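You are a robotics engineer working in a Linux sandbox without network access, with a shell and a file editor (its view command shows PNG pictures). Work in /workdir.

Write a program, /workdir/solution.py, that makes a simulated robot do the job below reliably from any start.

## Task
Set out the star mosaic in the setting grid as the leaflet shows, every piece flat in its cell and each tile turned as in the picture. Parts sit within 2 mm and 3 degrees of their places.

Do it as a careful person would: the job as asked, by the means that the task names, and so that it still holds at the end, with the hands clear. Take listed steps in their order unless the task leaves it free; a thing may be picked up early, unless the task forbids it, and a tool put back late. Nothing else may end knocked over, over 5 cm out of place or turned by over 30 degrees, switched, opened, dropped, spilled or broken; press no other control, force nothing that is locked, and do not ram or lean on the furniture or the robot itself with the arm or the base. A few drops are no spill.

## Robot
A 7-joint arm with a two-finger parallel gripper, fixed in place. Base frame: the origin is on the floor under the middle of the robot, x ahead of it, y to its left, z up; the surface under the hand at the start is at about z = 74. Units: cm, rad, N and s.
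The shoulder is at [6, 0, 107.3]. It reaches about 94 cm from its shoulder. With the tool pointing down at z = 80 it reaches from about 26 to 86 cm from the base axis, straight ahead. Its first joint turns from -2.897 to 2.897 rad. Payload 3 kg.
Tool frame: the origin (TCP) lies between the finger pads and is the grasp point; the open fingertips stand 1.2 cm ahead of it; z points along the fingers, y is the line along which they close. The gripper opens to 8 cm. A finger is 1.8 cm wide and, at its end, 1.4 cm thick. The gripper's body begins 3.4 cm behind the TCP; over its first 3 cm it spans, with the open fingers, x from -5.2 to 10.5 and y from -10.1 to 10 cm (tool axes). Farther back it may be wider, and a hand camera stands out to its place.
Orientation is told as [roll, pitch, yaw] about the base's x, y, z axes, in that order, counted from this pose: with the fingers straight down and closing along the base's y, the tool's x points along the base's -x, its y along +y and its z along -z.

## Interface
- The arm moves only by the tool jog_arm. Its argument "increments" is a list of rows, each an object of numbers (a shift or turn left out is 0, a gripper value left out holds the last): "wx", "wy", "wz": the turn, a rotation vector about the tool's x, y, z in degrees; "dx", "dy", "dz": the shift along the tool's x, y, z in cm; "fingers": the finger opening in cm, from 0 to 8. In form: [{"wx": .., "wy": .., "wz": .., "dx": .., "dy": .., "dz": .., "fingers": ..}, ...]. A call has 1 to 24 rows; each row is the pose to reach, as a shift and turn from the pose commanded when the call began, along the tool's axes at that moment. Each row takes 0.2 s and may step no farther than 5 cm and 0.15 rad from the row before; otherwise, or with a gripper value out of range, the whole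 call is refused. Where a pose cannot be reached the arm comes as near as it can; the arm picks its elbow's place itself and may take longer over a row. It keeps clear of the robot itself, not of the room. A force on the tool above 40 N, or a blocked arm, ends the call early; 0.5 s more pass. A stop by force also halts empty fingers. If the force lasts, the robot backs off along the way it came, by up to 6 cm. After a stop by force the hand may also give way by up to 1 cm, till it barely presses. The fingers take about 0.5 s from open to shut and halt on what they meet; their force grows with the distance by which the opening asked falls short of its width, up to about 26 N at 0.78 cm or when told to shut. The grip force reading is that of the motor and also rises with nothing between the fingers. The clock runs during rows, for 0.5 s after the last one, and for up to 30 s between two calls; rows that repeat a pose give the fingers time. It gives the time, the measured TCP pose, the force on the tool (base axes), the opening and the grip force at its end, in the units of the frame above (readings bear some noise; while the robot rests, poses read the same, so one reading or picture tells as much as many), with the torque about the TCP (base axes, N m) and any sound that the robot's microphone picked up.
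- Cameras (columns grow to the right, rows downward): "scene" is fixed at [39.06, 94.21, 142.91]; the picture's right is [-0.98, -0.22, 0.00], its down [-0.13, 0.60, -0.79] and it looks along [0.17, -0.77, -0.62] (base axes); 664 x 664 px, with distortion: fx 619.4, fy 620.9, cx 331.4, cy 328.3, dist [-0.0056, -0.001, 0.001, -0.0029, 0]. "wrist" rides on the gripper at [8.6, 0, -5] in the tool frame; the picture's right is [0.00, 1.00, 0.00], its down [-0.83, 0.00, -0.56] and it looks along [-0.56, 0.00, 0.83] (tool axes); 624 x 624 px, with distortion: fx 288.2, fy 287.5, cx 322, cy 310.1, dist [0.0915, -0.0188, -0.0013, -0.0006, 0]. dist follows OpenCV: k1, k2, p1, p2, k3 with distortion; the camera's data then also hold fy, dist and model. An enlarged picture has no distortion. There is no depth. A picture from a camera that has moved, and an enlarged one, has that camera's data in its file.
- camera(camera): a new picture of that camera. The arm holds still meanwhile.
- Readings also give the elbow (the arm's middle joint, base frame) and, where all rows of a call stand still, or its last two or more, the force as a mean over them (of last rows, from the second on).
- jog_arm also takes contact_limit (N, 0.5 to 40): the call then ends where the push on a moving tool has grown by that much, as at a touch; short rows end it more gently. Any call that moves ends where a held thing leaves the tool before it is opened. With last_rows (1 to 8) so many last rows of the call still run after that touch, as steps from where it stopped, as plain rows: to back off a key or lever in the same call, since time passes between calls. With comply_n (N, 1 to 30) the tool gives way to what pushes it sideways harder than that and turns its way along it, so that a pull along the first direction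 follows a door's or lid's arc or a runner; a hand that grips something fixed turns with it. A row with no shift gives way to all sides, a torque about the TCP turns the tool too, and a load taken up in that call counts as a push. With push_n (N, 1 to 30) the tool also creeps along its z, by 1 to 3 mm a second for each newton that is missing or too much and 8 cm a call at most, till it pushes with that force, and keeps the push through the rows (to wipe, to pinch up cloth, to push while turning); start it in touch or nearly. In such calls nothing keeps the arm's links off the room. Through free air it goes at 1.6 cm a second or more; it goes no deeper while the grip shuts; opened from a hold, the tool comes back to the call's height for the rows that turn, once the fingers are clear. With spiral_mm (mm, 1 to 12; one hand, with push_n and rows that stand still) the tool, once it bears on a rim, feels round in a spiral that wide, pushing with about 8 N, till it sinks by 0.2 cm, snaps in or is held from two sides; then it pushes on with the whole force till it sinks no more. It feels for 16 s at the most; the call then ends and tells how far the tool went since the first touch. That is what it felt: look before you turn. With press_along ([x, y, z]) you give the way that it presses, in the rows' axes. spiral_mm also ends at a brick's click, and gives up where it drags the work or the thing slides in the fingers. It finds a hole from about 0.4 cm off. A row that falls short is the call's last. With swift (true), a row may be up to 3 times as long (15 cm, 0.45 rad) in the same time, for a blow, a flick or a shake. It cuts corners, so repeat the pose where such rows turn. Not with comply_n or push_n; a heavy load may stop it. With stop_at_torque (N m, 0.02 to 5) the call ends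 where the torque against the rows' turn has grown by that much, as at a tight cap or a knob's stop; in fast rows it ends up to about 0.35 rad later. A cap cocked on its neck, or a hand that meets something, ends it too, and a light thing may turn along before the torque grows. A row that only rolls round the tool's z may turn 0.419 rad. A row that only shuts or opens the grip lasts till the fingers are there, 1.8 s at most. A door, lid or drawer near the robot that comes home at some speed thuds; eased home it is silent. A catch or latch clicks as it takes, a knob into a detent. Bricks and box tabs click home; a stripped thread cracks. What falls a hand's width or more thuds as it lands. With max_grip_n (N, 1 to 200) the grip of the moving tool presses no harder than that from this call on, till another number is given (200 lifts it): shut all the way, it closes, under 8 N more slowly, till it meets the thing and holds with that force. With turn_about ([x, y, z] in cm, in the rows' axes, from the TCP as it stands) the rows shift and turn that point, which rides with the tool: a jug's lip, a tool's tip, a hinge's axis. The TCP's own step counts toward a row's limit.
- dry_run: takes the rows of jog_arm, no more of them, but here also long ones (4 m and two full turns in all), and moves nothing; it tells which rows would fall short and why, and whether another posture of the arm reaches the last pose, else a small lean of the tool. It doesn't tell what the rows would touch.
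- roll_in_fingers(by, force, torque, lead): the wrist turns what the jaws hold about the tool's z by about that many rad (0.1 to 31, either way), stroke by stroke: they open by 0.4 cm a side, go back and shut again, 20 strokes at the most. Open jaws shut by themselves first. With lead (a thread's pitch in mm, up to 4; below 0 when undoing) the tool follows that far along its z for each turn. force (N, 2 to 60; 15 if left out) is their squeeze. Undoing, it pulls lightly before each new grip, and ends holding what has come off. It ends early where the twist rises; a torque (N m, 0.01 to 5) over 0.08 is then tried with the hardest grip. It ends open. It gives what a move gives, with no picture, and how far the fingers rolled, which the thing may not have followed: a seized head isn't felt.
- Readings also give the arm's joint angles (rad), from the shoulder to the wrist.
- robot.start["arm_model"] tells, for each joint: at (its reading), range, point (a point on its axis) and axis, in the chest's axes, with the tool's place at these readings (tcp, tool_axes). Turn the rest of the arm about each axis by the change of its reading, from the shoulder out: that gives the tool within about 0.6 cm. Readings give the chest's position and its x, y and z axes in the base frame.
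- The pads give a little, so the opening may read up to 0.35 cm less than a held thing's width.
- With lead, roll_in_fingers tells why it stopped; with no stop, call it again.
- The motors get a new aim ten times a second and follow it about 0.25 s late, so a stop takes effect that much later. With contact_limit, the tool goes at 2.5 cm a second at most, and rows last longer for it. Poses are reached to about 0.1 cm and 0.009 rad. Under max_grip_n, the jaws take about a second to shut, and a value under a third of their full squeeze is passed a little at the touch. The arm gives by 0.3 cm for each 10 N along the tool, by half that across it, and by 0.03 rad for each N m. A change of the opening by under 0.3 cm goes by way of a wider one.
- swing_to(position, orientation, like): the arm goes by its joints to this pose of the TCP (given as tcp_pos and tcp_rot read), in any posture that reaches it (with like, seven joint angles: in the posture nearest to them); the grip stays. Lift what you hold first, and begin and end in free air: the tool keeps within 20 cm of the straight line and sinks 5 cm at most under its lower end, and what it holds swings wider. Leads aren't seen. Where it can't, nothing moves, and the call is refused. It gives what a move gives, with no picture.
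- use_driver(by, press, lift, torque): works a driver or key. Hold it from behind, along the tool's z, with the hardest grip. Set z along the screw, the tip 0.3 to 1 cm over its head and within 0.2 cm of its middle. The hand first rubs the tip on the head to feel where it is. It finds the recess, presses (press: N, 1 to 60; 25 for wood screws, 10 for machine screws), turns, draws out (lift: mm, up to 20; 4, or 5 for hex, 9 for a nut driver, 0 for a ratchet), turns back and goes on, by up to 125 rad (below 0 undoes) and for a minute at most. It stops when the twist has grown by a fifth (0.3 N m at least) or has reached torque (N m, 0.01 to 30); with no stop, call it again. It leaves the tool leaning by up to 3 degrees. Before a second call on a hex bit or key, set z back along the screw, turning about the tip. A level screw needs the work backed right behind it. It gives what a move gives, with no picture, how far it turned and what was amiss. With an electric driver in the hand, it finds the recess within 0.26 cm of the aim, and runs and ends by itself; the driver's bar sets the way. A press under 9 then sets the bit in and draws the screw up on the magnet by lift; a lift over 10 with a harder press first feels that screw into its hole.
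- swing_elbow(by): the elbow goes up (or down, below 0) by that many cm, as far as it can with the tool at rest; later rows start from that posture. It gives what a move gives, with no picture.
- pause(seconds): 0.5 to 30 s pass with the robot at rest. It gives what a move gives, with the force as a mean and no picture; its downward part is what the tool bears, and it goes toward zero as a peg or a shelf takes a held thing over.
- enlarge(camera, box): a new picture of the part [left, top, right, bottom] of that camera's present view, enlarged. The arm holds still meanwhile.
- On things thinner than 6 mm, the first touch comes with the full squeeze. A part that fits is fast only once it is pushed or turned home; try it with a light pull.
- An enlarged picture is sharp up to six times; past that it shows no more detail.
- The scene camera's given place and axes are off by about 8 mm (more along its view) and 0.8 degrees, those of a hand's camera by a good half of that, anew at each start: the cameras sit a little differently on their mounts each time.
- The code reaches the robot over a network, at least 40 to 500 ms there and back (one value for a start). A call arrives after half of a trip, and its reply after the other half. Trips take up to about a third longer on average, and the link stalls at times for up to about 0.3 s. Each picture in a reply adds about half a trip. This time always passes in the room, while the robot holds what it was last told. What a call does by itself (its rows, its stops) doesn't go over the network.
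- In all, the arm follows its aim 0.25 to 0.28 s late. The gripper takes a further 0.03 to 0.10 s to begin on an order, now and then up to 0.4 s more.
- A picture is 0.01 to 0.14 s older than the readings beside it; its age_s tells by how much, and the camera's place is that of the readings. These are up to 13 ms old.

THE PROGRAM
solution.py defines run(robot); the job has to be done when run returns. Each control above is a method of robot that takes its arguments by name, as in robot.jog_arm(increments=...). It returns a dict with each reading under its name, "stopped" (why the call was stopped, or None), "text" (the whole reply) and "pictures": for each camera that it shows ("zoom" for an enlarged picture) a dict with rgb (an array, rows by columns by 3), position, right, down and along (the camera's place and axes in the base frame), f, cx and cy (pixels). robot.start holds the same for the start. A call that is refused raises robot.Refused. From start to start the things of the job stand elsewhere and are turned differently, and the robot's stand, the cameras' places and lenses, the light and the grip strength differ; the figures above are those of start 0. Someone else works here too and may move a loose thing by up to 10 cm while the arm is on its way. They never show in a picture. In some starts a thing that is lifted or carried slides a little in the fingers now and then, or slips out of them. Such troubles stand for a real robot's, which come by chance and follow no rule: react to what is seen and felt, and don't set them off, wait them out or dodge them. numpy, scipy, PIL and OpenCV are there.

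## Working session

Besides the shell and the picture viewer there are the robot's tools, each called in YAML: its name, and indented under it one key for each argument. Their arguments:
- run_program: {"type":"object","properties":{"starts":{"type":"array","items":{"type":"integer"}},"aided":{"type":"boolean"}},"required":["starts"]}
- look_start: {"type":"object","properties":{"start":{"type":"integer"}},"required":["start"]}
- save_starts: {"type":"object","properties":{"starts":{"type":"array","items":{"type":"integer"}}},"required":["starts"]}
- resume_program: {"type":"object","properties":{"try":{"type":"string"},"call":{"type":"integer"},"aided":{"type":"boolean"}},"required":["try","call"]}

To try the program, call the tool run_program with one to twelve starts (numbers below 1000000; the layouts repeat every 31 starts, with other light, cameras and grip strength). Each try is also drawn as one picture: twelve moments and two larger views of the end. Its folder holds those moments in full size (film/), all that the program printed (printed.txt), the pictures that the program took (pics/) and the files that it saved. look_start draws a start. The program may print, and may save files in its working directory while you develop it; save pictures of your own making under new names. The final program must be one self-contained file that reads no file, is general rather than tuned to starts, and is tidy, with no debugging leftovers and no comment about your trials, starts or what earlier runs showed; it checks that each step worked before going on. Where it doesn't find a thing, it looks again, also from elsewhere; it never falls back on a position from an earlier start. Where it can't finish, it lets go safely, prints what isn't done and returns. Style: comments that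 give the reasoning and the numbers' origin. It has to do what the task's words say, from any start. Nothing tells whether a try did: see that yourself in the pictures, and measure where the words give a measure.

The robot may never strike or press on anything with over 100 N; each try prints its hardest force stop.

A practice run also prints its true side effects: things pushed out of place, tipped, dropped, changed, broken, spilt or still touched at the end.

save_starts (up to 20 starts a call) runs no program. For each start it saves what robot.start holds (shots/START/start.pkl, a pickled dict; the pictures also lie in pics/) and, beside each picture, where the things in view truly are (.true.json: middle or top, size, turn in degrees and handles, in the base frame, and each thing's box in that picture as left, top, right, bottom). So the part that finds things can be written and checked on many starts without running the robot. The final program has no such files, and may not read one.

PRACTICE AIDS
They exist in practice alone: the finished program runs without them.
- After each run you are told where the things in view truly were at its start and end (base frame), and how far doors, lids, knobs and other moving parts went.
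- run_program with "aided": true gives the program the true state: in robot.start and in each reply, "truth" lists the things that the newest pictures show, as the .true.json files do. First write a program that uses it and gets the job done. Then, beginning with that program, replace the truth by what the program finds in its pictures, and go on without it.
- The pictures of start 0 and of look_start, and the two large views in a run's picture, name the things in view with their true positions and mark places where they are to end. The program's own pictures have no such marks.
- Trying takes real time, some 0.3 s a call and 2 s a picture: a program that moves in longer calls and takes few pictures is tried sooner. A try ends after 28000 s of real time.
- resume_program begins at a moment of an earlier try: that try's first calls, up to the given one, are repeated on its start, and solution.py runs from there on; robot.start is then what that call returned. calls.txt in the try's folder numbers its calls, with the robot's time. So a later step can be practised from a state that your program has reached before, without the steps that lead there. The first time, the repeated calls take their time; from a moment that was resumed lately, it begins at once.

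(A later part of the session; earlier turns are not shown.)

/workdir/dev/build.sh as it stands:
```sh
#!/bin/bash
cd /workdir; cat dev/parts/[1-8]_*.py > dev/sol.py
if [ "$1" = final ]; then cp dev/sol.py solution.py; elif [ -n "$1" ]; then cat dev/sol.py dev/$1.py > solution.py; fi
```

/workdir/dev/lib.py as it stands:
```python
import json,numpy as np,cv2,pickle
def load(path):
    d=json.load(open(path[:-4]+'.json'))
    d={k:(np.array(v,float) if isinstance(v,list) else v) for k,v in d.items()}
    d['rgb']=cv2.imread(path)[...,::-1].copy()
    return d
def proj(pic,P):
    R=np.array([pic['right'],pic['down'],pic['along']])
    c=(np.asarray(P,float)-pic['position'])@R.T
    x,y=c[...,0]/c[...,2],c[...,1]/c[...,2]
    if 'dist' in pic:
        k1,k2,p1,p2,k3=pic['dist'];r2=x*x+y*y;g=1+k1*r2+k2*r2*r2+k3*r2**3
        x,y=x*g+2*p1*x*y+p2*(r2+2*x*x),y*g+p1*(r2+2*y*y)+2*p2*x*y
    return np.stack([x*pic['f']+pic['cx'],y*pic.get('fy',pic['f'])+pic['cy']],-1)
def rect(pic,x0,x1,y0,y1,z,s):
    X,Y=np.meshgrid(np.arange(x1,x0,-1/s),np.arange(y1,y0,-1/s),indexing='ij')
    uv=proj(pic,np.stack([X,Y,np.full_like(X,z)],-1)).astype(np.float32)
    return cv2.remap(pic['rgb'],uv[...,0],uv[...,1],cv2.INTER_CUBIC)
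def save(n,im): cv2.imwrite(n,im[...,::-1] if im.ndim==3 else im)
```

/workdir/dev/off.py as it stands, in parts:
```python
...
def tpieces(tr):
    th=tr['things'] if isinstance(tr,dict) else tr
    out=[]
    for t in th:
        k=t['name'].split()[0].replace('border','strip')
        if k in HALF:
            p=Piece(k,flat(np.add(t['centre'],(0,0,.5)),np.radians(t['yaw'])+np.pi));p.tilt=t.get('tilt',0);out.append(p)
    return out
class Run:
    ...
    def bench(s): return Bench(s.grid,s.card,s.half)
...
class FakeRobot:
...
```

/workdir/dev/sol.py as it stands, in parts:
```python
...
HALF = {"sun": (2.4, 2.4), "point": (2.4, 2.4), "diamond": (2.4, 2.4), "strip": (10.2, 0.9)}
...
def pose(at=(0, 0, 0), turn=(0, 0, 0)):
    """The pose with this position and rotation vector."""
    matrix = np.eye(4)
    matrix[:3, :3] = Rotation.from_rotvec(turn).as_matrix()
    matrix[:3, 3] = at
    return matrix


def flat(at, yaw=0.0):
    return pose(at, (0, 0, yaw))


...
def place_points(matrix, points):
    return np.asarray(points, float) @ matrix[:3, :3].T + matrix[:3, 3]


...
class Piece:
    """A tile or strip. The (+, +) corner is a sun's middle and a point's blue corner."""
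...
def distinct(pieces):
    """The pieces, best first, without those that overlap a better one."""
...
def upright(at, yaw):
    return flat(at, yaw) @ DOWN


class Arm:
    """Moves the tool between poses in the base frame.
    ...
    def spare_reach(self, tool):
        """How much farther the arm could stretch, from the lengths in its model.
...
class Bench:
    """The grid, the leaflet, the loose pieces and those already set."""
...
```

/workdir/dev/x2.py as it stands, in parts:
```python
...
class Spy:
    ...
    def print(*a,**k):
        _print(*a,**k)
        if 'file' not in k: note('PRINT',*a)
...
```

```bash
cd /workdir; cat dev/parts/7_job.py
```

```text
# ---------------------------------------------------------------- the job

# Viewpoints in the grid's frame: x, y, height and yaw of the upright tool.
OVERVIEWS = ((-1, 0, 29, 0), (-13, 30, 29, 0), (-13, -30, 29, 0))
SCREW_VIEWS = ((-3, 5, 18, -1.4), (3, -4, 19, 1.57), (2, -3, 18, 2.9))
CLOSE_VIEWS = tuple((-RIM, RIM, 4, yaw) for yaw in (3.0, 1.5, 0.0, -1.2))
GRID_VIEWS = ((-5, 0, 14, 0), (0, -5, 14, 1.57), (0, 5, 14, -1.3), (3, 0, 16, 3.0))
SEARCH_VIEWS = ((-4, 36, 22, 1.2), (-22, 22, 22, 0.5), (-24, 0, 22, 0), (-22, -22, 22, -0.5),
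                (-4, -36, 22, -1.2), (0, -20, 24, 2.4), (0, 22, 24, 3.0))
REST = (-16, 0, 28, 0)

PRESS_GAP = 0.5   # nearly shut: the fingertips press as one without squeezing each other
ATTEMPTS = 14     # for one slot, fetching from afar included


class Job:
    def __init__(self, robot):
        self.robot, self.arm = robot, Arm(robot)
        self.mount, self.balance = np.eye(4), np.ones(3)
        self.bench = self.planner = None
        self.slots = []
        self.carried, self.held = None, None   # the piece in the fingers and its pose in the tool

    # ---- looking

    def look(self):
        picture = self.robot.camera(camera="wrist")["pictures"]["wrist"]
        return self.prepare(View(picture, self.arm.gap))

    def prepare(self, view):
        """Applies what is known of the camera, and masks the hand and the leaflet."""
        view.correct(self.mount, self.balance)
        if self.bench:
            view.hide(self.bench.card_points())
        return view

    def look_from(self, frame, viewpoint):
        self.travel(frame @ upright(viewpoint[:3], viewpoint[3]), fingers=8)
        return self.look()

    # ---- getting ready

    def locate_grid(self):
        """The grid's rough pose, its x pointing away from the robot."""
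        floor = TABLE + PLATE
        pictures = self.robot.start["pictures"]
        views = [View(pictures["scene"]), self.prepare(View(pictures["wrist"], self.arm.gap))]
        bearings = [0.0, 0.8, -0.8, 1.6, -1.6]
        while True:
            score, grid = max((find_grid(view, flat((35, 0, floor)), (65, 95), np.radians(np.arange(-44, 46, 2)))
                               for view in views), key=lambda entry: entry[0])
            if score > 0.35:
                off = yaw_of(grid) - self.arm.bearing(grid)
                return grid @ flat((0, 0, 0), -np.pi / 2 * np.round(off / (np.pi / 2)))
            if not bearings:
                raise Trouble("the setting grid was not found")
            views = [self.look_from(flat((0, 0, floor), bearings.pop(0)), (55, 0, 32, 0)),
                     View(self.robot.camera(camera="scene")["pictures"]["scene"])]

    def feel_floor(self, grid):
        """The grid's pose at the height felt in two of its cells."""
        heights = []
        for cell, above in (((-PITCH / 2, PITCH / 2), 2.2), ((PITCH / 2, -PITCH / 2), 0.9)):
            tool = grid @ upright((*cell, TIP), 0)
            self.travel(raised(tool, 4), PRESS_GAP)
            heights.append(self.touch(tool, above, 2.5))
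            self.arm.move(raised(self.arm.aim, 4))
            if heights[-1] is None:
                raise Setback("the grid was not felt where it was seen")
            grid = raised(grid, heights[-1] - tool[2, 3])
        if np.ptp(heights) > 0.12:
            raise Setback("two cells were felt at different heights")
        return raised(grid, np.mean(heights) - heights[-1])

    def set_up(self):
        """Calibrates the hand camera, feels the grid's height and finds the leaflet."""
        def refind(view, heights, span):
            return max((find_grid(view, raised(grid, height), 20, np.radians(np.arange(-span, span + 0.1)))
                        for height in heights), key=lambda entry: entry[0])[1]

        grid = self.locate_grid()
        grid = refind(self.look_from(grid, (-6, 0, 26, 0)), np.arange(-3.6, 4, 0.6), 4)
        views = [self.look_from(grid, viewpoint) for viewpoint in (*OVERVIEWS, *SCREW_VIEWS)]
        # Till the mount is known, each view shows the grid a little elsewhere.
        grids = [raised(refind(view, np.arange(-1.2, 1.3, 0.6), 2), -0.3) for view in views]
        mount, grid, _ = calibrate(views, sight_screws(views, grids, 0.7), grid)
        self.balance = self.balance * GREY / np.median(Map(views[0], grid, 2 * PITCH, 2).rgb, (0, 1))

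        # Raising the grid by some height and the camera on its mount alike changes no view.
        felt = self.feel_floor(grid)
        self.mount = inverse(STATED_MOUNT) @ pose((0, 0, grid[2, 3] - felt[2, 3])) @ STATED_MOUNT @ mount
        # A screw seen from all sides, right under the fingers, fixes where it matters most.
        views += [self.look_from(felt, viewpoint) for viewpoint in CLOSE_VIEWS]
        sights = sight_screws([self.prepare(view) for view in views], [felt] * len(views), 0.4)
        self.mount, grid, errors = calibrate(views, sights, felt, felt[2, 3])
        if np.sum(errors < 0.8) < max(10, 0.6 * len(errors)):
            raise Setback("the hand camera could not be calibrated on the grid's screws")

        views = [self.prepare(view) for view in views]
        self.bench = Bench(grid, *self.locate_card(grid, views[0]))
        self.planner, self.slots = Planner(self.arm, self.bench), mosaic(grid)
        for view in views[:len(OVERVIEWS)]:
            self.bench.scan(self.prepare(view), view.tool[:3, 3] + 7 * grid[:3, 0], (30, 32))
        self.bench.mark_spots()

    def locate_card(self, grid, first_view):
        table = raised(grid, 0.2 - PLATE)
        more = (self.look_from(grid, viewpoint) for viewpoint in ((3, 2, 32, 0), (0, 0, 27, 3.0), (-6, -2, 22, 0)))
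        for view in itertools.chain([first_view], more):
            card = find_card(view, table)
            if card:
                return raised(card[0], -0.2), card[1]
        raise Setback("the leaflet was not found")

    def survey(self, kind):
        """Looks over the table, and the grid too, till a piece of this kind turns up."""
        for viewpoint in (*OVERVIEWS[1:], GRID_VIEWS[0], *SEARCH_VIEWS, *GRID_VIEWS[1:]):
            view = self.look_from(self.bench.grid, viewpoint)
            seen = self.bench.scan(view, view.tool[:3, 3], 32, on_grid=viewpoint in GRID_VIEWS)
            if any(piece.kind == kind for piece in seen):
                return
        raise Trouble(f"no loose {kind} was found")

    # ---- moving

    def travel(self, target, fingers=None):
        """Goes through free air to a pose and comes to rest there."""
        points, step = np.vstack([BODY, fingertips(self.arm.gap), fingertips(fingers or 0)]), 4.5
        if self.carried:
            points, step = np.vstack([points, Piece(self.carried.kind, self.held).points(2.0)]), 2.5
        poses = self.planner.route(target, points, step) if self.planner else self.arm.glide(self.arm.aim, target, step)
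        self.arm.follow(poses + [target] * 2, fingers)
        self.arm.take_bearings()

    def rise_to(self, height, fingers=None):
        self.arm.move(raised(self.arm.aim, max(0.0, height - self.arm.aim[2, 3])), 1.5, fingers)

    def touch(self, tool, above, below):
        """The TCP's height where the fingertips meet something near a pose, or None."""
        self.arm.move(raised(tool, above), fingers=PRESS_GAP)
        return self.arm.tool[2, 3] if self.arm.feel(raised(tool, -below)) else None

    # ---- handling a piece

    def pick(self, plan):
        arm, piece = self.arm, plan.piece
        arm.move(raised(plan.grasp, 1.3), fingers=plan.gap)
        target = plan.grasp
        for _ in range(3):
            if arm.feel(target, 4.0) and arm.tool[2, 3] > plan.grasp[2, 3] + 0.15:
                raise Setback("a finger met something beside the piece")
            error = arm.tool[:3, 3] - plan.grasp[:3, 3]
            if abs(error[2]) < 0.09 and np.hypot(*error[:2]) < 0.25:
                break
            target = pose(-error) @ arm.aim
        arm.set_fingers(0)
        if abs(arm.gap - width_of(piece)) > 0.35:
            raise Setback("the fingers did not close on the piece")
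        # The fingers centre the piece between them; along them it stays where it lay.
        error = (inverse(plan.grasp) @ arm.tool)[:3, 3] * (1, 0, 1)
        self.carried, self.held = piece, pose(-error) @ inverse(plan.grasp) @ piece.pose
        self.bench.loose.remove(piece)
        # The piece is carried just clear of all others: what slips has not far to fall.
        lowest = Piece(piece.kind, arm.aim @ self.held).points()[:, 2].min()
        arm.move(raised(arm.aim, max(self.bench.grid[2, 3] + THICK + 1.3 - lowest, 1.5)), 1.0)

    def let_go(self, play):
        piece, self.carried = self.carried, None
        piece.pose = self.arm.tool @ self.held
        self.arm.set_fingers(width_of(piece) + play)
        return piece

    def check_grip(self):
        """Measures how the piece sits in the fingers, for it may have slid."""
        view, kind = self.look(), self.carried.kind
        expected = view.tool @ self.held
        level = fit_piece(view, kind, expected, LYING, (0.3, 0.15, 0.1))
        shift, turn, _ = misfit(level.pose, expected, kind)
        if level.score > 0.6 and shift < 0.18 and turn < 0.04:
            # Both the look before the grasp and this one are good to about 0.06.
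            self.held = inverse(view.tool) @ part_way(expected, level.pose, 0.5)
            return
        slides = (pose((shift, 0, drop), (0, turn, 0)) for shift in (0, -0.7, 0.7)
                  for drop in (0, 0.25) for turn in (0, -0.15, 0.15))
        fit = max((fit_piece(view, kind, view.tool @ slide @ self.held, FREE) for slide in slides),
                  key=lambda fit: fit.score)
        # One picture tells depth poorly, so the free fit has to be clearly the better.
        fit = fit if fit.score > level.score + 0.12 else level
        if fit.score < 0.45:
            raise Setback("the piece is not in the fingers as expected")
        self.held = inverse(view.tool) @ fit.pose

    def lower_into(self, goal):
        """Lowers the carried piece till it stands between the ribs of its cell."""
        arm, kind = self.arm, self.carried.kind
        self.travel(raised(goal, THICK + 1.3) @ inverse(self.held))
        lag = np.zeros(3)
        for _ in range(4):
            self.check_grip()
            target = goal @ inverse(self.held)
            if tilt_of(target) > 0.2:
                raise Setback("the piece has turned in the fingers")
            arm.move(pose(-lag) @ raised(target, THICK + 0.4), 1.0)
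            arm.feel(pose(-lag) @ raised(target, -0.15))
            offset = inverse(goal) @ arm.tool @ self.held
            worst = np.abs(offset[:2, 3]) + abs(yaw_of(offset)) * np.array(HALF[kind][::-1])
            if offset[2, 3] < RIB + 0.15 and worst.max() < 0.15:
                return
            lag = (arm.tool - arm.aim)[:3, 3] * (0.7, 0.7, 0)
            arm.move(raised(arm.aim, THICK + 0.4 - offset[2, 3]), 1.0)
        if offset[2, 3] > RIB + 0.3:
            raise Setback("the piece does not go down into its cell")
        arm.feel(raised(arm.aim, -THICK - 0.5))

    def put_down(self, goal):
        tool = goal @ inverse(self.held)
        self.travel(raised(tool, PLATE + THICK + 1.3))
        self.arm.move(raised(tool, 1.4), 1.0)
        self.arm.feel(raised(tool, -0.4))
        self.bench.loose.append(self.let_go(1.2))
        self.arm.move(raised(self.arm.aim, HOVER))

    def press_on(self, where):
        """Presses on the middle of a piece; returns the height of its top there, or None."""
        tool = upright(raised(where, TIP)[:3, 3], yaw_of(self.arm.aim @ DOWN))
        self.arm.move(raised(tool, 2.0), fingers=PRESS_GAP)
        height = self.touch(tool, 0.9, 0.5)
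        return None if height is None else height - TIP

    def inspect(self, slot):
        """The piece in or on a slot, as a picture from close by shows it."""
        self.rise_to(slot.pose[2, 3] + 2.5)
        self.travel(upright(raised(slot.pose, HOVER)[:3, 3], yaw_of(self.arm.aim @ DOWN)), 8)
        view = self.look()
        fit = fit_piece(view, slot.kind, slot.pose, LYING, (0.3, 0.15, 0.1))
        if fit.score < 0.75 or apart(fit.pose, slot.pose) > 0.12:
            tilted = fit_piece(view, slot.kind, raised(slot.pose, RIB / 2), FREE)
            fit = tilted if tilted.score > fit.score + 0.1 else fit
        if fit.score < 0.45 or not same_piece(fit, Piece(slot.kind, slot.pose), 0.9):
            raise Setback("the piece is not seen at its cell")
        return fit

    def seat(self, slot):
        """Checks a piece by sight and by touch, and slides it home if it rides on a rib."""
        arm = self.arm
        for _ in range(4):
            fit = self.inspect(slot)
            height = self.press_on(slot.pose)
            if height is None:
                raise Setback("the piece is not felt in its cell")
            way = (slot.pose - fit.pose)[:3, 3] * (1, 1, 0)
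            seated = abs(height - slot.pose[2, 3]) < 0.12 and np.linalg.norm(way) < 0.3
            if not seated:
                # Sunk by 0.15 the arm presses with 5 N more, and no longer once the piece drops.
                pressing = raised(arm.aim, -0.15)
                slid = pose(way * (1 + 0.3 / (np.linalg.norm(way) + 1e-3))) @ pressing
                arm.follow([pressing] * 2 + arm.glide(pressing, slid, 0.1, eased=False))
            self.rise_to(slot.pose[2, 3] + HOVER)
            if seated:
                return
        raise Setback("the piece does not settle into its cell")

    # ---- the steps

    def choose(self, slot):
        """The next plan towards filling a slot."""
        bench = self.bench
        room = Piece(slot.kind, slot.pose)
        in_way = [piece for piece in bench.loose if np.isfinite(room.top_at(piece.points(1.0), 2.0)).any()
                  and bench.over_grid(piece.points(1.0), 0).any()]
        pieces = in_way or [piece for piece in bench.loose if piece.kind == slot.kind]
        if not pieces:
            self.survey(slot.kind)
            return self.choose(slot)
        fitting = [piece for piece in pieces if piece.kind == slot.kind and len(in_way) < 2]
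        neighbours = [other for other in bench.loose if other not in pieces and any(
            np.isfinite(piece.top_at(other.points(1.0), 2.5)).any() for piece in pieces)]
        plan = self.planner.direct(fitting, slot) or self.planner.relay(pieces) or self.planner.relay(neighbours)
        if not plan:
            raise Trouble(f"no {slot.kind} can be gripped")
        return plan

    def approach(self, slot):
        """Brings the hand over a piece for this slot. The plan rests on a look from there."""
        seen = []
        for _ in range(10):
            plan = self.choose(slot)
            hover = raised(plan.grasp, HOVER)
            if plan.piece in seen and self.planner.way_cost(self.arm.aim, hover) < 0.15:
                return plan
            self.travel(hover, fingers=8)
            seen = self.bench.scan(self.look(), plan.piece.pose[:3, 3], 16,
                                   on_grid=self.bench.over_grid(plan.piece.points(), 0).any())
            plan.piece.failures += 1   # tells only where the look did not renew the piece
        raise Setback("no piece stays where it was seen")

    def fill(self, slot):
        upset = False
        for _ in range(ATTEMPTS):
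            try:
                if upset:
                    self.recover()
                    upset = False
                self.straighten_arm()
                plan = self.approach(slot)
                plan.piece.failures += 1
                self.pick(plan)
                if not plan.direct:
                    plan.piece.failures = 0
                    self.put_down(plan.goal)
                    continue
                self.lower_into(plan.goal)
                self.let_go(0.6)
                self.seat(slot)
                self.bench.seated[slot.name] = Piece(slot.kind, slot.pose)
                return
            except Setback as setback:
                print(f"{slot.name}: {setback}")
                upset = True
        raise Trouble(f"{slot.name} did not succeed")

    def straighten_arm(self):
        if self.arm.is_twisted():
            rest = self.bench.grid @ upright(REST[:3], REST[3])
            self.travel(rest)
            self.arm.unwind(rest)

    def recover(self):
        """Frees the hand after a setback and looks at what lies under it."""
        arm, bench = self.arm, self.bench
        where = arm.aim[:3, 3]
        arm.follow([arm.aim])
        if self.carried and arm.gap > width_of(self.carried) - 0.5:
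            self.set_aside()
        self.carried = None
        self.rise_to(bench.table + 9)
        spot = flat((*where[:2], bench.table + 10))
        # From the near side the camera looks ahead, past the fingers.
        view = self.look_from(flat(spot[:3, 3], arm.bearing(spot)), (-3 - max(0, 3 - arm.spare_reach(spot @ DOWN)), 0, 0, 0))
        bench.scan(view, where, 20, on_grid=bench.over_grid(where, 12))

    def set_aside(self):
        """Lays the carried piece on the table if there is a way, else on what is under it."""
        arm, piece = self.arm, self.carried
        self.rise_to(self.bench.grid[2, 3] + 2 * THICK + 2.5)
        piece.pose = arm.aim @ self.held
        goal = next(self.planner.goals(piece, arm.aim), None)
        if goal is None:
            arm.feel(raised(arm.aim, -6))
            self.bench.loose.append(self.let_go(0.8))
        else:
            self.put_down(goal)

    def doubtful_slots(self):
        """The slots in which no view of the whole grid shows the right piece."""
        def shows(view, slot):
            if slot.kind == "strip":
                return looks_black(view, slot.pose)
            fit = fit_piece(view, slot.kind, slot.pose, LYING, (0.3, 0.15, 0.1))
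            return fit.score > 0.5 and same_piece(fit, Piece(slot.kind, slot.pose), 0.2)

        slots = self.slots
        for viewpoint in GRID_VIEWS:
            if slots:
                view = self.look_from(self.bench.grid, viewpoint)
                slots = [slot for slot in slots if not shows(view, slot)]
        return slots

    def work(self):
        for attempts_left in (2, 1, 0):
            try:
                self.set_up()
                break
            except Setback as setback:
                if not attempts_left:
                    raise
                print(f"Setting up anew: {setback}")
                self.rise_to(TABLE + 15)
        for _ in range(3):
            for slot in self.slots:
                if slot.name not in self.bench.seated:
                    self.fill(slot)
            for slot in self.doubtful_slots():
                try:
                    self.seat(slot)
                except Setback as setback:
                    print(f"{slot.name}: {setback}")
                    del self.bench.seated[slot.name]
                    self.recover()
            if len(self.bench.seated) == len(self.slots):
                return
        raise Trouble("not all pieces stay in their cells")

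    def withdraw(self):
        """Lays down whatever is still held and takes the hand clear."""
        if self.carried:
            self.set_aside()
        self.rise_to(TABLE + 9, fingers=8)
        if self.bench:
            self.travel(self.bench.grid @ upright(REST[:3], REST[3]))


def run(robot):
    job = Job(robot)
    try:
        job.work()
        print("The mosaic is set out.")
    except (Setback, Trouble) as trouble:
        left = [slot.name for slot in job.slots if slot.name not in job.bench.seated]
        print(f"Not done ({trouble}):", "; ".join(left) or "the whole mosaic")
    try:
        job.withdraw()
    except Setback as setback:
        print(f"The hand did not withdraw: {setback}")
```

```bash
cd /workdir; cat dev/off.py; cat dev/dbg.py; cat dev/x2b.py; cat tmp/f2.py; cat tmp/s.py; ls runs shots
```

```text
import sys,glob,pickle,time,json;sys.path.insert(0,'/workdir/dev')
import lib,sol
from sol import *
np.set_printoptions(precision=3,suppress=True,linewidth=200)
def d(P): return '[%.2f %.2f %.2f] yaw %.1f tilt %.1f,%.1f'%(*P[:3,3],np.degrees(yaw_of(P)),*np.degrees(P[2,:2]))
def tpieces(tr):
    th=tr['things'] if isinstance(tr,dict) else tr
    out=[]
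    for t in th:
        k=t['name'].split()[0].replace('border','strip')
        if k in HALF:
            p=Piece(k,flat(np.add(t['centre'],(0,0,.5)),np.radians(t['yaw'])+np.pi));p.tilt=t.get('tilt',0);out.append(p)
    return out
class Run:
    def __init__(s,name):
        s.dir=glob.glob(f'/workdir/runs/{name}*')[0]
        s.log=pickle.load(open(s.dir+'/log.pkl','rb'))
        s.files=sorted(glob.glob(s.dir+'/pics/*.png'))[2:]
        s.gap={e[1]:e[2] for e in s.log if e[0]=='look'}
        cams=[e for e in s.log if e[0]=='call' and e[1]=='camera']
        s.truth={i+1:tpieces(e[3].get('truth') or []) for i,e in enumerate(cams)}
        su=[e for e in s.log if e[0]=='setup']
        if su: _,s.mount,s.balance,s.grid,s.card,s.half=su[0]
    def recal(s):
        views=[s.view(n) for n in range(2,9)]
        for rad in (0.5,0.35):
            sights=[(v,k,p) for v,view in enumerate(views) for k,pt in enumerate(screw_points(s.grid)) if (p:=find_screw(view,pt,rad)) is not None]
            s.mount,s.grid,e=calibrate(views,sights,s.grid,s.grid[2,3])
            views=[s.view(n) for n in range(2,9)]
        return e
    def bench(s): return Bench(s.grid,s.card,s.half)
    def view(s,n):
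        v=View(lib.load(s.files[n-1]),s.gap.get(n));v.correct(s.mount,s.balance);v.hide(s.bench().card_points());return v
def show(v,pieces=()):
    im=np.clip(v.rgb,0,255).astype(np.uint8).copy();im[v.clear==0]//=2
    for q in pieces:
        pts=edges(q.kind,(inverse(q.pose)@v.camera)[:3,3])[0]
        for p in v.project(place_points(q.pose,pts)): cv2.circle(im,(int(p[0]*8),int(p[1]*8)),6,(0,255,0),-1,16,3)
    return im
def sheet(ims,cols=3,size=624,name='/workdir/tmp/a.png'):
    ims=[cv2.resize(i,(size,size),interpolation=cv2.INTER_AREA) for i in ims]
    while len(ims)%cols: ims.append(ims[0]*0)
    lib.save(name,np.vstack([np.hstack(ims[k:k+cols]) for k in range(0,len(ims),cols)]))
class FakeRobot:
    class Refused(Exception): pass
    def __init__(s): s.start=pickle.load(open('/workdir/shots/0/start.pkl','rb'))
    def dry_run(s,**k): return {'text':'ok'}
# ---- debug wrapper
import pickle, time, traceback
LOG=[]
class Spy:
    def __init__(s,r): s.r=r; s.start=r.start; s.Refused=r.Refused; s.t=0; s.truth=[]; s.n=0
    def __getattr__(s,name):
        f=getattr(s.r,name)
        def call(**k):
            r=f(**k); s.t=r.get('time',s.t)
            if r.get('truth') is not None and name=='camera': s.truth=r['truth']
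            if name=='camera': s.n+=1
            LOG.append(('call',name,k,{a:b for a,b in r.items() if a!='pictures'}))
            return r
        return call
OUT=open('trace.txt','w')
def note(*a): print('%6.1f p%03d'%(SPY.t,SPY.n),*a,file=OUT,flush=True)
def d(P): return '[%.2f %.2f %.2f] yaw %.1f tilt %.1f,%.1f'%(*P[:3,3],np.degrees(yaw_of(P)),*np.degrees(P[2,:2]))
def wrapm(cls,name,before=None,after=None):
    f=getattr(cls,name)
    def g(self,*a,**k):
        if before: before(self,*a,**k)
        r=f(self,*a,**k)
        if after: after(self,r,*a,**k)
        return r
    setattr(cls,name,g)
wrapm(Job,'set_up',after=lambda j,r:(note('mount',j.mount[:3,3].round(3),turn_of(j.mount).round(4),'grid',d(j.bench.grid),'card',d(j.bench.card),round(j.bench.card_half,1),'loose',len(j.bench.loose)),LOG.append(('setup',j.mount,j.balance,j.bench.grid,j.bench.card,j.bench.card_half)),[note('   ',p.kind,'%.2f'%p.score,d(p.pose)) for p in j.bench.loose]))
wrapm(Job,'fill',before=lambda j,s:note('=====',s.name))
wrapm(Job,'approach',after=lambda j,r,s:note('plan',r.direct,r.piece.kind,'%.2f'%r.piece.score,d(r.piece.pose),'| grasp',d(r.grasp@DOWN),'gap %.1f'%r.gap,'' if r.direct else '| goal '+d(r.goal)))
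wrapm(Job,'pick',after=lambda j,r,p:(note('picked gap',j.arm.gap,'held',d(DOWN@j.held)),LOG.append(('pick',SPY.n,p.piece.kind,p.piece.pose,j.held))))
wrapm(Job,'check_grip',before=lambda j:LOG.append(('grip',SPY.n+1,j.carried.kind,j.held)),after=lambda j,r:note('held',d(DOWN@j.held),'fits',*['%.2f'%f.score for f in FITS[-19:] if f.n==SPY.n][:1],'%.2f'%max(f.score for f in FITS[-19:] if f.n==SPY.n),len([f for f in FITS[-19:] if f.n==SPY.n])))
FITS=[]
_fit=fit_piece
def fit_piece(*a,**k):
    f=_fit(*a,**k);f.n=SPY.n;FITS.append(f);return f
_cal=calibrate
def calibrate(*a,**k):
    r=_cal(*a,**k);note('cal',r[0][:3,3].round(3),turn_of(r[0]).round(4),d(r[1]),np.sort(r[2])[::-1].round(1)[:8],len(r[2]));return r
GOAL=[None]
wrapm(Job,'lower_into',before=lambda j,g:GOAL.__setitem__(0,(j,g)))
wrapm(Job,'let_go',before=lambda j,g:GOAL.__setitem__(0,None))
def felt(a,r,*x,**k):
    if GOAL[0] and GOAL[0][0].carried:
        j,g=GOAL[0];o=inverse(g)@a.tool@j.held
        note('  down',r,d(o),'lag',(a.tool-a.aim)[:3,3].round(2));LOG.append(('down',r,j.carried.kind,o,(a.tool-a.aim)[:3,3]))
wrapm(Arm,'feel',after=felt)
wrapm(Arm,'unwind',before=lambda a,t:note('UNWIND',a.joints),after=lambda a,r,t:note('unwound',a.joints))
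wrapm(Job,'press_on',after=lambda j,r,w:(note('proud',None if r is None else '%.3f'%(r-w[2,3])),LOG.append(('proud',None if r is None else r-w[2,3]))))
wrapm(Job,'survey',before=lambda j,k:note('SURVEY',k))
wrapm(Job,'recover',before=lambda j:note('RECOVER'))
wrapm(Job,'doubtful_slots',after=lambda j,r:note('doubtful',[s.name for s in r]))
wrapm(Job,'inspect',before=lambda j,s:LOG.append(('inspect',SPY.n+1,s.kind,s.pose)),after=lambda j,r,s:(note('inspect %.2f'%r.score,d(inverse(s.pose)@r.pose)),LOG.append(('inspected',s.kind,r.score,inverse(s.pose)@r.pose))))
wrapm(Bench,'scan',after=lambda b,r,*a,**k:(note('scan',len(b.loose),' '.join('%s%.2f@%.0f,%.0f,%.1f'%(p.kind[:2],p.score,*p.pose[:3,3]) for p in r)),LOG.append(('scan',SPY.n,a[1:],[(p.kind,p.pose,p.score) for p in r]))))
wrapm(Job,'look',after=lambda j,r:LOG.append(('look',SPY.n,j.arm.gap)))
_print=print
_run=run
def run(robot):
    global SPY,print
    SPY=Spy(robot)
    def print(*a,**k):
        _print(*a,**k)
        if 'file' not in k: note('PRINT',*a)
    t=time.process_time()
    try: _run(SPY)
    except Exception: _print(traceback.format_exc()[-1200:])
    pickle.dump(LOG,open('log.pkl','wb'))
    _print('robot time',SPY.t,'cpu %.0f'%(time.process_time()-t),'pics',SPY.n)
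def work(self):
    self.set_up()
    arm,b=self.arm,self.bench
    tips=fingertips(PRESS_GAP)
    cases=[((48.9,39.6),0,0,0,5,0),((62.2,39.1),0.0,0,0,5,1),((66.3,-18.6),0.45,0,0,3,1),((79.9,28.3),0.5,0.8,0,5,1),((82.5,-10.7),0.45,0,0,9,1),((84.7,38.4),0.55,3.0,0,5,1)]
    for xy,lean,turn,_,force,push in cases:
      try:
        p=min(b.loose,key=lambda p:np.hypot(*(p.pose[:2,3]-xy)))
        br=arm.bearing(p.pose);out=np.array([np.cos(br),np.sin(br),0])
        T=pose((0,0,0),np.cross(out,(0,0,1))*lean)@upright((0,0,0),br+turn)
        w=place_points(T,tips);low=w[w[:,2]<w[:,2].min()+0.1].mean(0)
        T=pose(p.pose[:3,3]-1.0*out-low)@T
        self.travel(raised(T,HOVER),8)
        seen=b.scan(self.look(),p.pose[:3,3],16);p0=min(seen,key=lambda q:apart(q.pose,p.pose))
        h=self.touch(T,1.2,0.6)
        way=-out*2.5
        a=arm.aim if push else raised(arm.aim,-0.15)
        poses=[a]*2+arm.glide(a,pose(way)@a,0.3,eased=False)
        k=dict(push_n=force,press_along=(arm.aim[:3,:3].T@(0,0,-1.)).tolist()) if push else {}
        r=self.robot.jog_arm(increments=arm.rows(poses),**k);arm.read(r)
        note('stop',r['stopped'],'force',r['wrist_force'],'lag',(arm.tool-poses[-1])[:3,3].round(2))
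        arm.aim=poses[-1] if not push else arm.tool
        arm.move(raised(arm.aim,HOVER));arm.set_fingers(8);note('lag up',(arm.tool-arm.aim)[:3,3].round(2));arm.take_bearings()
        seen=b.scan(self.look(),p.pose[:3,3],16);p1=min(seen,key=lambda q:apart(q.pose,p.pose))
        print('lean',lean,'turn',turn,'F',force,push,'touch %.2f'%(h-T[2,3]),'moved %.2f'%((p0.pose-p1.pose)[:3,3]@out),'turned %.1f'%np.degrees(yaw_of(inverse(p0.pose)@p1.pose)),r['wrist_force'])
      except Setback as e:
        print('setback',e);self.rise_to(84)
Job.work=work
import sys;sys.path.insert(0,'/workdir/dev')
from off import *
arm=Arm(FakeRobot())
for n in range(20):
    if n==9: continue
    tr=[p for f in glob.glob(f'shots/{n}/pics/*.true.json') for p in tpieces(json.load(open(f)))]
    tr=distinct(tr)
    b=Bench(flat((68.2,10.05,74.8)),flat((87.2,10.5,74.0)),21.4);b.loose=tr;pl=Planner(arm,b)
    out=[]
    for p in tr:
        sp=arm.spare_reach(upright(raised(p.pose,.82)[:3,3],0))
        if sp<-2.5:
            reach=HALF[p.kind][0]-1
            gs=list(pl.grasps(p,np.linspace(-reach,reach,9 if p.kind=='strip' else 5),(0.8,0.4),(0.0,-0.12,-0.24,-0.36,0.15,0.3,0.4,0.5,0.6,0.7)))
            out.append('%s(%.0f,%.0f) r%.1f off%+.0f sp%.1f n%d l%s'%(p.kind[:2],*p.pose[:2,3],np.hypot(*p.pose[:2,3]),np.degrees(wrap(4*(yaw_of(p.pose)-arm.bearing(p.pose)))/4),sp,len(gs),min([abs(g[3][2]) for g in gs],default='-')))
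    print(n,len(tr),' | '.join(out))
import sys;sys.path.insert(0,'/workdir/dev')
from off import *
r=Run(sys.argv[1]);ns=list(map(int,sys.argv[2:]))
sheet([show(r.view(n)) for n in ns],min(3,len(ns)),624 if len(ns)<7 else 500)
runs:
002_start1
003_start4
004_start4
005_start4
006_start4
007_start1
007_start13
007_start17
007_start7
008_start1
009_start2
009_start3
009_start7
010_start1
010_start2
010_start3
011_start1

shots:
0
1
10
11
12
13
14
15
16
17
18
19
2
3
4
5
6
7
8
9
```

View /workdir/start0/pics/000_scene.png

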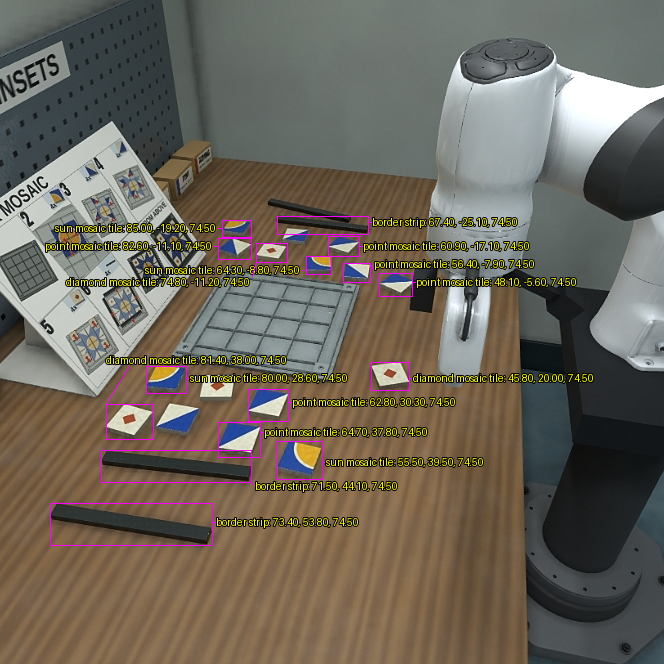

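```bash
cd /workdir; dev/build.sh; python tmp/f2.py; ls runs/010_start1 runs/010_start3; grep -A22 "mount" runs/010_start1/trace.txt | head -30;  grep -A22 "mount" runs/010_start3/trace.txt | head -30; python -c "import matplotlib; print(matplotlib.__version__)"
```

```text
0 16 di(81,38) r89.8 off-34 sp-5.0 n42 l0.3 | st(73,54) r91.0 off-36 sp-6.8 n66 l0.0
1 16 di(85,38) r93.0 off-39 sp-8.1 n2 l0.7 | st(75,45) r88.0 off-29 sp-3.5 n114 l0.0 | su(90,-17) r91.9 off-11 sp-6.6 n0 l-
2 16 di(82,38) r90.2 off-25 sp-5.3 n44 l0.3
3 16 di(85,37) r92.9 off+40 sp-8.0 n0 l- | su(87,-20) r89.0 off+32 sp-3.7 n14 l0.24
4 16 di(85,38) r92.8 off-18 sp-7.8 n18 l0.5 | st(74,51) r90.3 off-40 sp-5.9 n68 l0.0 | su(88,-16) r88.9 off+19 sp-3.6 n9 l0.24
5 16 di(82,39) r90.4 off-41 sp-5.5 n27 l0.4 | st(75,55) r92.9 off-34 sp-8.6 n44 l0.12 | st(76,47) r89.8 off-26 sp-5.3 n92 l0.0 | su(84,30) r88.7 off-27 sp-3.6 n59 l0.24
6 16 di(84,40) r93.4 off+1 sp-8.5 n15 l0.5 | su(88,-16) r89.1 off+15 sp-3.7 n7 l0.24
7 16 di(81,42) r91.1 off-0 sp-6.3 n41 l0.3 | su(90,-18) r91.9 off-17 sp-6.6 n0 l-
8 16 di(84,40) r92.8 off-40 sp-8.0 n2 l0.7 | st(75,53) r92.3 off-32 sp-8.0 n52 l0.12 | su(92,-15) r93.1 off-43 sp-7.7 n0 l-
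10 16 di(80,39) r88.7 off-30 sp-3.9 n60 l0.24 | st(70,55) r88.9 off-27 sp-4.8 n95 l0.0
11 16 di(82,38) r89.9 off-32 sp-5.0 n43 l0.3 | su(91,-17) r92.5 off-13 sp-7.1 n0 l-
12 16 di(83,39) r91.7 off-20 sp-6.8 n29 l0.36 | st(75,46) r88.3 off-33 sp-3.9 n102 l0.0
13 16 di(81,42) r91.1 off-14 sp-6.4 n36 l0.36
14 16 di(83,40) r91.9 off+34 sp-7.1 n0 l- | su(92,-14) r93.5 off-17 sp-8.1 n0 l-
15 16 di(81,38) r89.7 off-9 sp-4.9 n56 l0.24
16 16 di(82,38) r90.2 off-16 sp-5.4 n48 l0.3 | su(83,29) r87.9 off-26 sp-2.8 n66 l0.12 | su(91,-18) r92.8 off+35 sp-7.5 n0 l-
17 16 di(83,40) r92.3 off-11 sp-7.4 n26 l0.4 | su(86,-20) r87.9 off-1 sp-2.7 n76 l0.12
18 16 di(81,38) r89.8 off-14 sp-5.0 n54 l0.24 | st(76,45) r88.7 off-24 sp-4.1 n102 l0.0 | su(86,-20) r88.0 off+41 sp-2.7 n16 l0.24
19 16 di(84,39) r92.4 off-43 sp-7.6 n2 l0.7 | st(70,54) r88.5 off-35 sp-4.4 n96 l0.0
runs/010_start1:
calls.txt
film
film.png
log.pkl
pics
printed.txt
solution.py
trace.txt

runs/010_start3:
calls.txt
film
film.png
log.pkl
pics
printed.txt
solution.py
trace.txt
  81.2 p011 mount [-0.421 -0.436 -0.157] [-0.0004  0.0043 -0.0062] grid [68.17 10.10 74.83] yaw 0.1 tilt 0.0,0.0 card [87.46 10.89 74.03] yaw 1.6 tilt 0.0,0.0 21.4 loose 20
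  81.2 p011     sun 1.00 [65.69 -8.54 75.03] yaw -165.6 tilt -0.0,-0.0
  81.2 p011     strip 1.00 [79.87 -32.48 75.03] yaw 14.8 tilt -0.0,-0.0
  81.2 p011     point 1.00 [50.42 -17.96 75.03] yaw -75.0 tilt -0.0,0.0
  81.2 p011     diamond 0.99 [73.04 -7.58 75.03] yaw -2.7 tilt 0.0,0.0
  81.2 p011     point 0.99 [66.27 -18.58 75.03] yaw -96.4 tilt -0.0,0.0
  81.2 p011     point 0.98 [82.47 -10.60 75.03] yaw -2.4 tilt 0.0,0.0
  81.2 p011     point 0.97 [77.20 -18.94 75.03] yaw 85.4 tilt 0.0,-0.0
  81.2 p011     sun 0.97 [90.43 -16.53 75.03] yaw -111.3 tilt -0.0,-0.0
  81.2 p011     point 0.97 [44.78 -0.13 75.03] yaw 1.2 tilt 0.0,0.0
  81.2 p011     strip 0.96 [71.64 -24.43 75.03] yaw 2.1 tilt -0.0,-0.0
  81.2 p011     diamond 1.00 [84.66 38.47 75.03] yaw 78.0 tilt 0.0,-0.0
  81.2 p011     sun 1.00 [79.93 28.36 75.03] yaw -93.7 tilt -0.0,-0.0
  81.2 p011     sun 1.00 [48.90 39.63 75.03] yaw -163.6 tilt 0.0,-0.0
  81.2 p011     point 0.99 [62.12 39.15 75.03] yaw -75.2 tilt 0.0,0.0
  81.2 p011     point 0.98 [71.62 39.56 75.03] yaw 95.3 tilt -0.0,-0.0
  81.2 p011     diamond 0.98 [72.32 29.12 75.03] yaw 24.8 tilt 0.0,-0.0
  81.2 p011     diamond 0.97 [55.68 28.62 75.03] yaw 4.9 tilt 0.0,-0.0
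  81.2 p011     point 0.96 [63.22 31.46 75.03] yaw -81.1 tilt 0.0,0.0
  81.2 p011     strip 0.96 [75.31 45.45 75.03] yaw 4.3 tilt -0.0,0.0
  81.2 p011     strip 0.76 [64.50 51.98 75.03] yaw 169.6 tilt -0.0,0.0
  81.2 p011 ===== step 2, sun 1
  89.0 p012 scan 20 di1.00@73,-8,75.0 su0.99@66,-9,75.0 po0.91@66,-18,75.0
  88.1 p012 mount [ 0.109 -0.351  0.525] [-0.0088  0.0041  0.0068] grid [68.20 9.97 74.82] yaw -0.0 tilt 0.0,0.0 card [87.22 10.46 74.02] yaw -1.2 tilt 0.0,0.0 21.5 loose 20
  88.1 p012     diamond 1.00 [73.18 -9.75 75.02] yaw -0.9 tilt 0.0,0.0
  88.1 p012     sun 1.00 [66.23 -11.60 75.02] yaw 174.5 tilt -0.0,0.0
  88.1 p012     sun 1.00 [86.79 -19.84 75.02] yaw -71.6 tilt -0.0,0.0
  88.1 p012     point 0.99 [65.03 -18.60 75.02] yaw -90.9 tilt -0.0,0.0
  88.1 p012     point 0.99 [57.08 -13.49 75.02] yaw -1.7 tilt 0.0,0.0
  88.1 p012     point 0.99 [80.38 -10.23 75.02] yaw 9.6 tilt 0.0,0.0
  88.1 p012     point 0.98 [48.98 -14.78 75.02] yaw -115.8 tilt -0.0,-0.0
  88.1 p012     point 0.97 [75.08 -17.65 75.02] yaw 107.1 tilt -0.0,-0.0
  88.1 p012     strip 0.95 [61.81 -35.37 75.02] yaw 162.5 tilt 0.0,0.0
  88.1 p012     strip 0.88 [67.97 -24.55 75.02] yaw 0.1 tilt -0.0,0.0
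  88.1 p012     diamond 1.00 [73.01 30.28 75.02] yaw 69.8 tilt 0.0,-0.0
  88.1 p012     diamond 1.00 [85.25 36.87 75.02] yaw 65.2 tilt 0.0,-0.0
  88.1 p012     diamond 1.00 [47.28 16.75 75.02] yaw 82.1 tilt -0.0,-0.0
  88.1 p012     sun 1.00 [51.98 39.52 75.02] yaw 167.9 tilt 0.0,-0.0
  88.1 p012     strip 1.00 [69.86 44.10 75.02] yaw 2.5 tilt -0.0,-0.0
  88.1 p012     sun 1.00 [81.02 28.51 75.02] yaw -94.2 tilt 0.0,0.0
  88.1 p012     point 1.00 [65.79 28.53 75.02] yaw -92.3 tilt 0.0,0.0
  88.1 p012     point 0.99 [62.92 37.45 75.02] yaw -95.5 tilt -0.0,0.0
  88.1 p012     point 0.98 [71.53 38.71 75.02] yaw 92.6 tilt -0.0,-0.0
  88.1 p012     strip 0.82 [58.82 52.60 75.02] yaw 6.2 tilt -0.0,0.0
  88.1 p012 ===== step 2, sun 1
  95.9 p013 scan 20 su1.00@52,40,75.0 po0.99@63,37,75.0Traceback (most recent call last):
  File "<string>", line 1, in <module>
    import matplotlib; print(matplotlib.__version__)
    ^^^^^^^^^^^^^^^^^
ModuleNotFoundError: No module named 'matplotlib'
```

```bash
cd /workdir; cat >> dev/off.py <<'EOF'
def plot(b,arm,extra=(),pts=(),title=''):
    S=6;im=np.full((75*S,110*S,3),235,np.uint8)
    px=lambda P:np.int32(np.c_[(65-np.asarray(P)[:,1])*S,(105-np.asarray(P)[:,0])*S])
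    def quad(P,a,c): return place_points(P,[(a,c,0),(-a,c,0),(-a,-c,0),(a,-c,0)])
    cv2.fillPoly(im,[px(quad(b.grid,13.1,13.1))],(170,170,170))
    cv2.fillPoly(im,[px(quad(b.card@pose((6.5,0,0)),6.5,b.card_half))],(255,255,255))
    col={'sun':(230,160,0),'point':(40,60,200),'diamond':(200,60,40),'strip':(0,0,0)}
    for p in b.loose+list(b.seated.values()): cv2.fillPoly(im,[px(quad(p.pose,*HALF[p.kind]))],col[p.kind])
    for p in extra: cv2.polylines(im,[px(quad(p.pose,*HALF[p.kind]))],True,(0,160,0),2)
    for r in (84.6,):
        a=np.linspace(-1,1,50);cv2.polylines(im,[px(np.c_[r*np.cos(a),r*np.sin(a)])],False,(255,0,255),1)
    for P in pts:
        for q in px(P): cv2.circle(im,tuple(map(int,q)),1,(0,130,130),-1)
    cv2.putText(im,title,(5,20),0,0.6,(0,0,0),1)
    return im
def layout(n):
    tr=distinct([p for f in glob.glob(f'/workdir/shots/{n}/pics/*.true.json') for p in tpieces(json.load(open(f)))])
    b=Bench(flat((68.2,10.05,74.8)),flat((87.2,10.5,74.0)),21.4);b.loose=tr
    for p in tr:p.score=1
    return b
def runbench(name):
    r=Run(name);b=r.bench()
    L=[l.split() for l in open(r.dir+'/trace.txt')];i=[k for k,l in enumerate(L) if 'mount' in l][0]
    for l in L[i+1:]:
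        if l[2] not in HALF: break
        b.loose.append(Piece(l[2],flat([float(x.strip('[]')) for x in l[4:7]],np.radians(float(l[8]))),1))
    return b
def tile(ims,cols,name='/workdir/tmp/a.png'):
    while len(ims)%cols: ims.append(ims[0]*0)
    lib.save(name,np.vstack([np.hstack(ims[k:k+cols]) for k in range(0,len(ims),cols)]))
EOF
cat > tmp/p1.py <<'EOF'
import sys;sys.path.insert(0,'/workdir/dev')
from off import *
arm=Arm(FakeRobot());print(arm.shoulder)
print([ (r,round(arm.spare_reach(upright((r,0,75.6),0)),1)) for r in (80,82,84,85,86,90)])
tile([plot(runbench(n),arm,title=n) for n in ('010_start1','010_start2','010_start3')]+[plot(layout(n),arm,title=str(n)) for n in (8,14,16)],2)
EOF
python tmp/p1.py
```

```text
[  6.01  -0.01 107.31]
[(80, np.float64(5.3)), (82, np.float64(3.3)), (84, np.float64(1.3)), (85, np.float64(0.4)), (86, np.float64(-0.6)), (90, np.float64(-4.6))]
```

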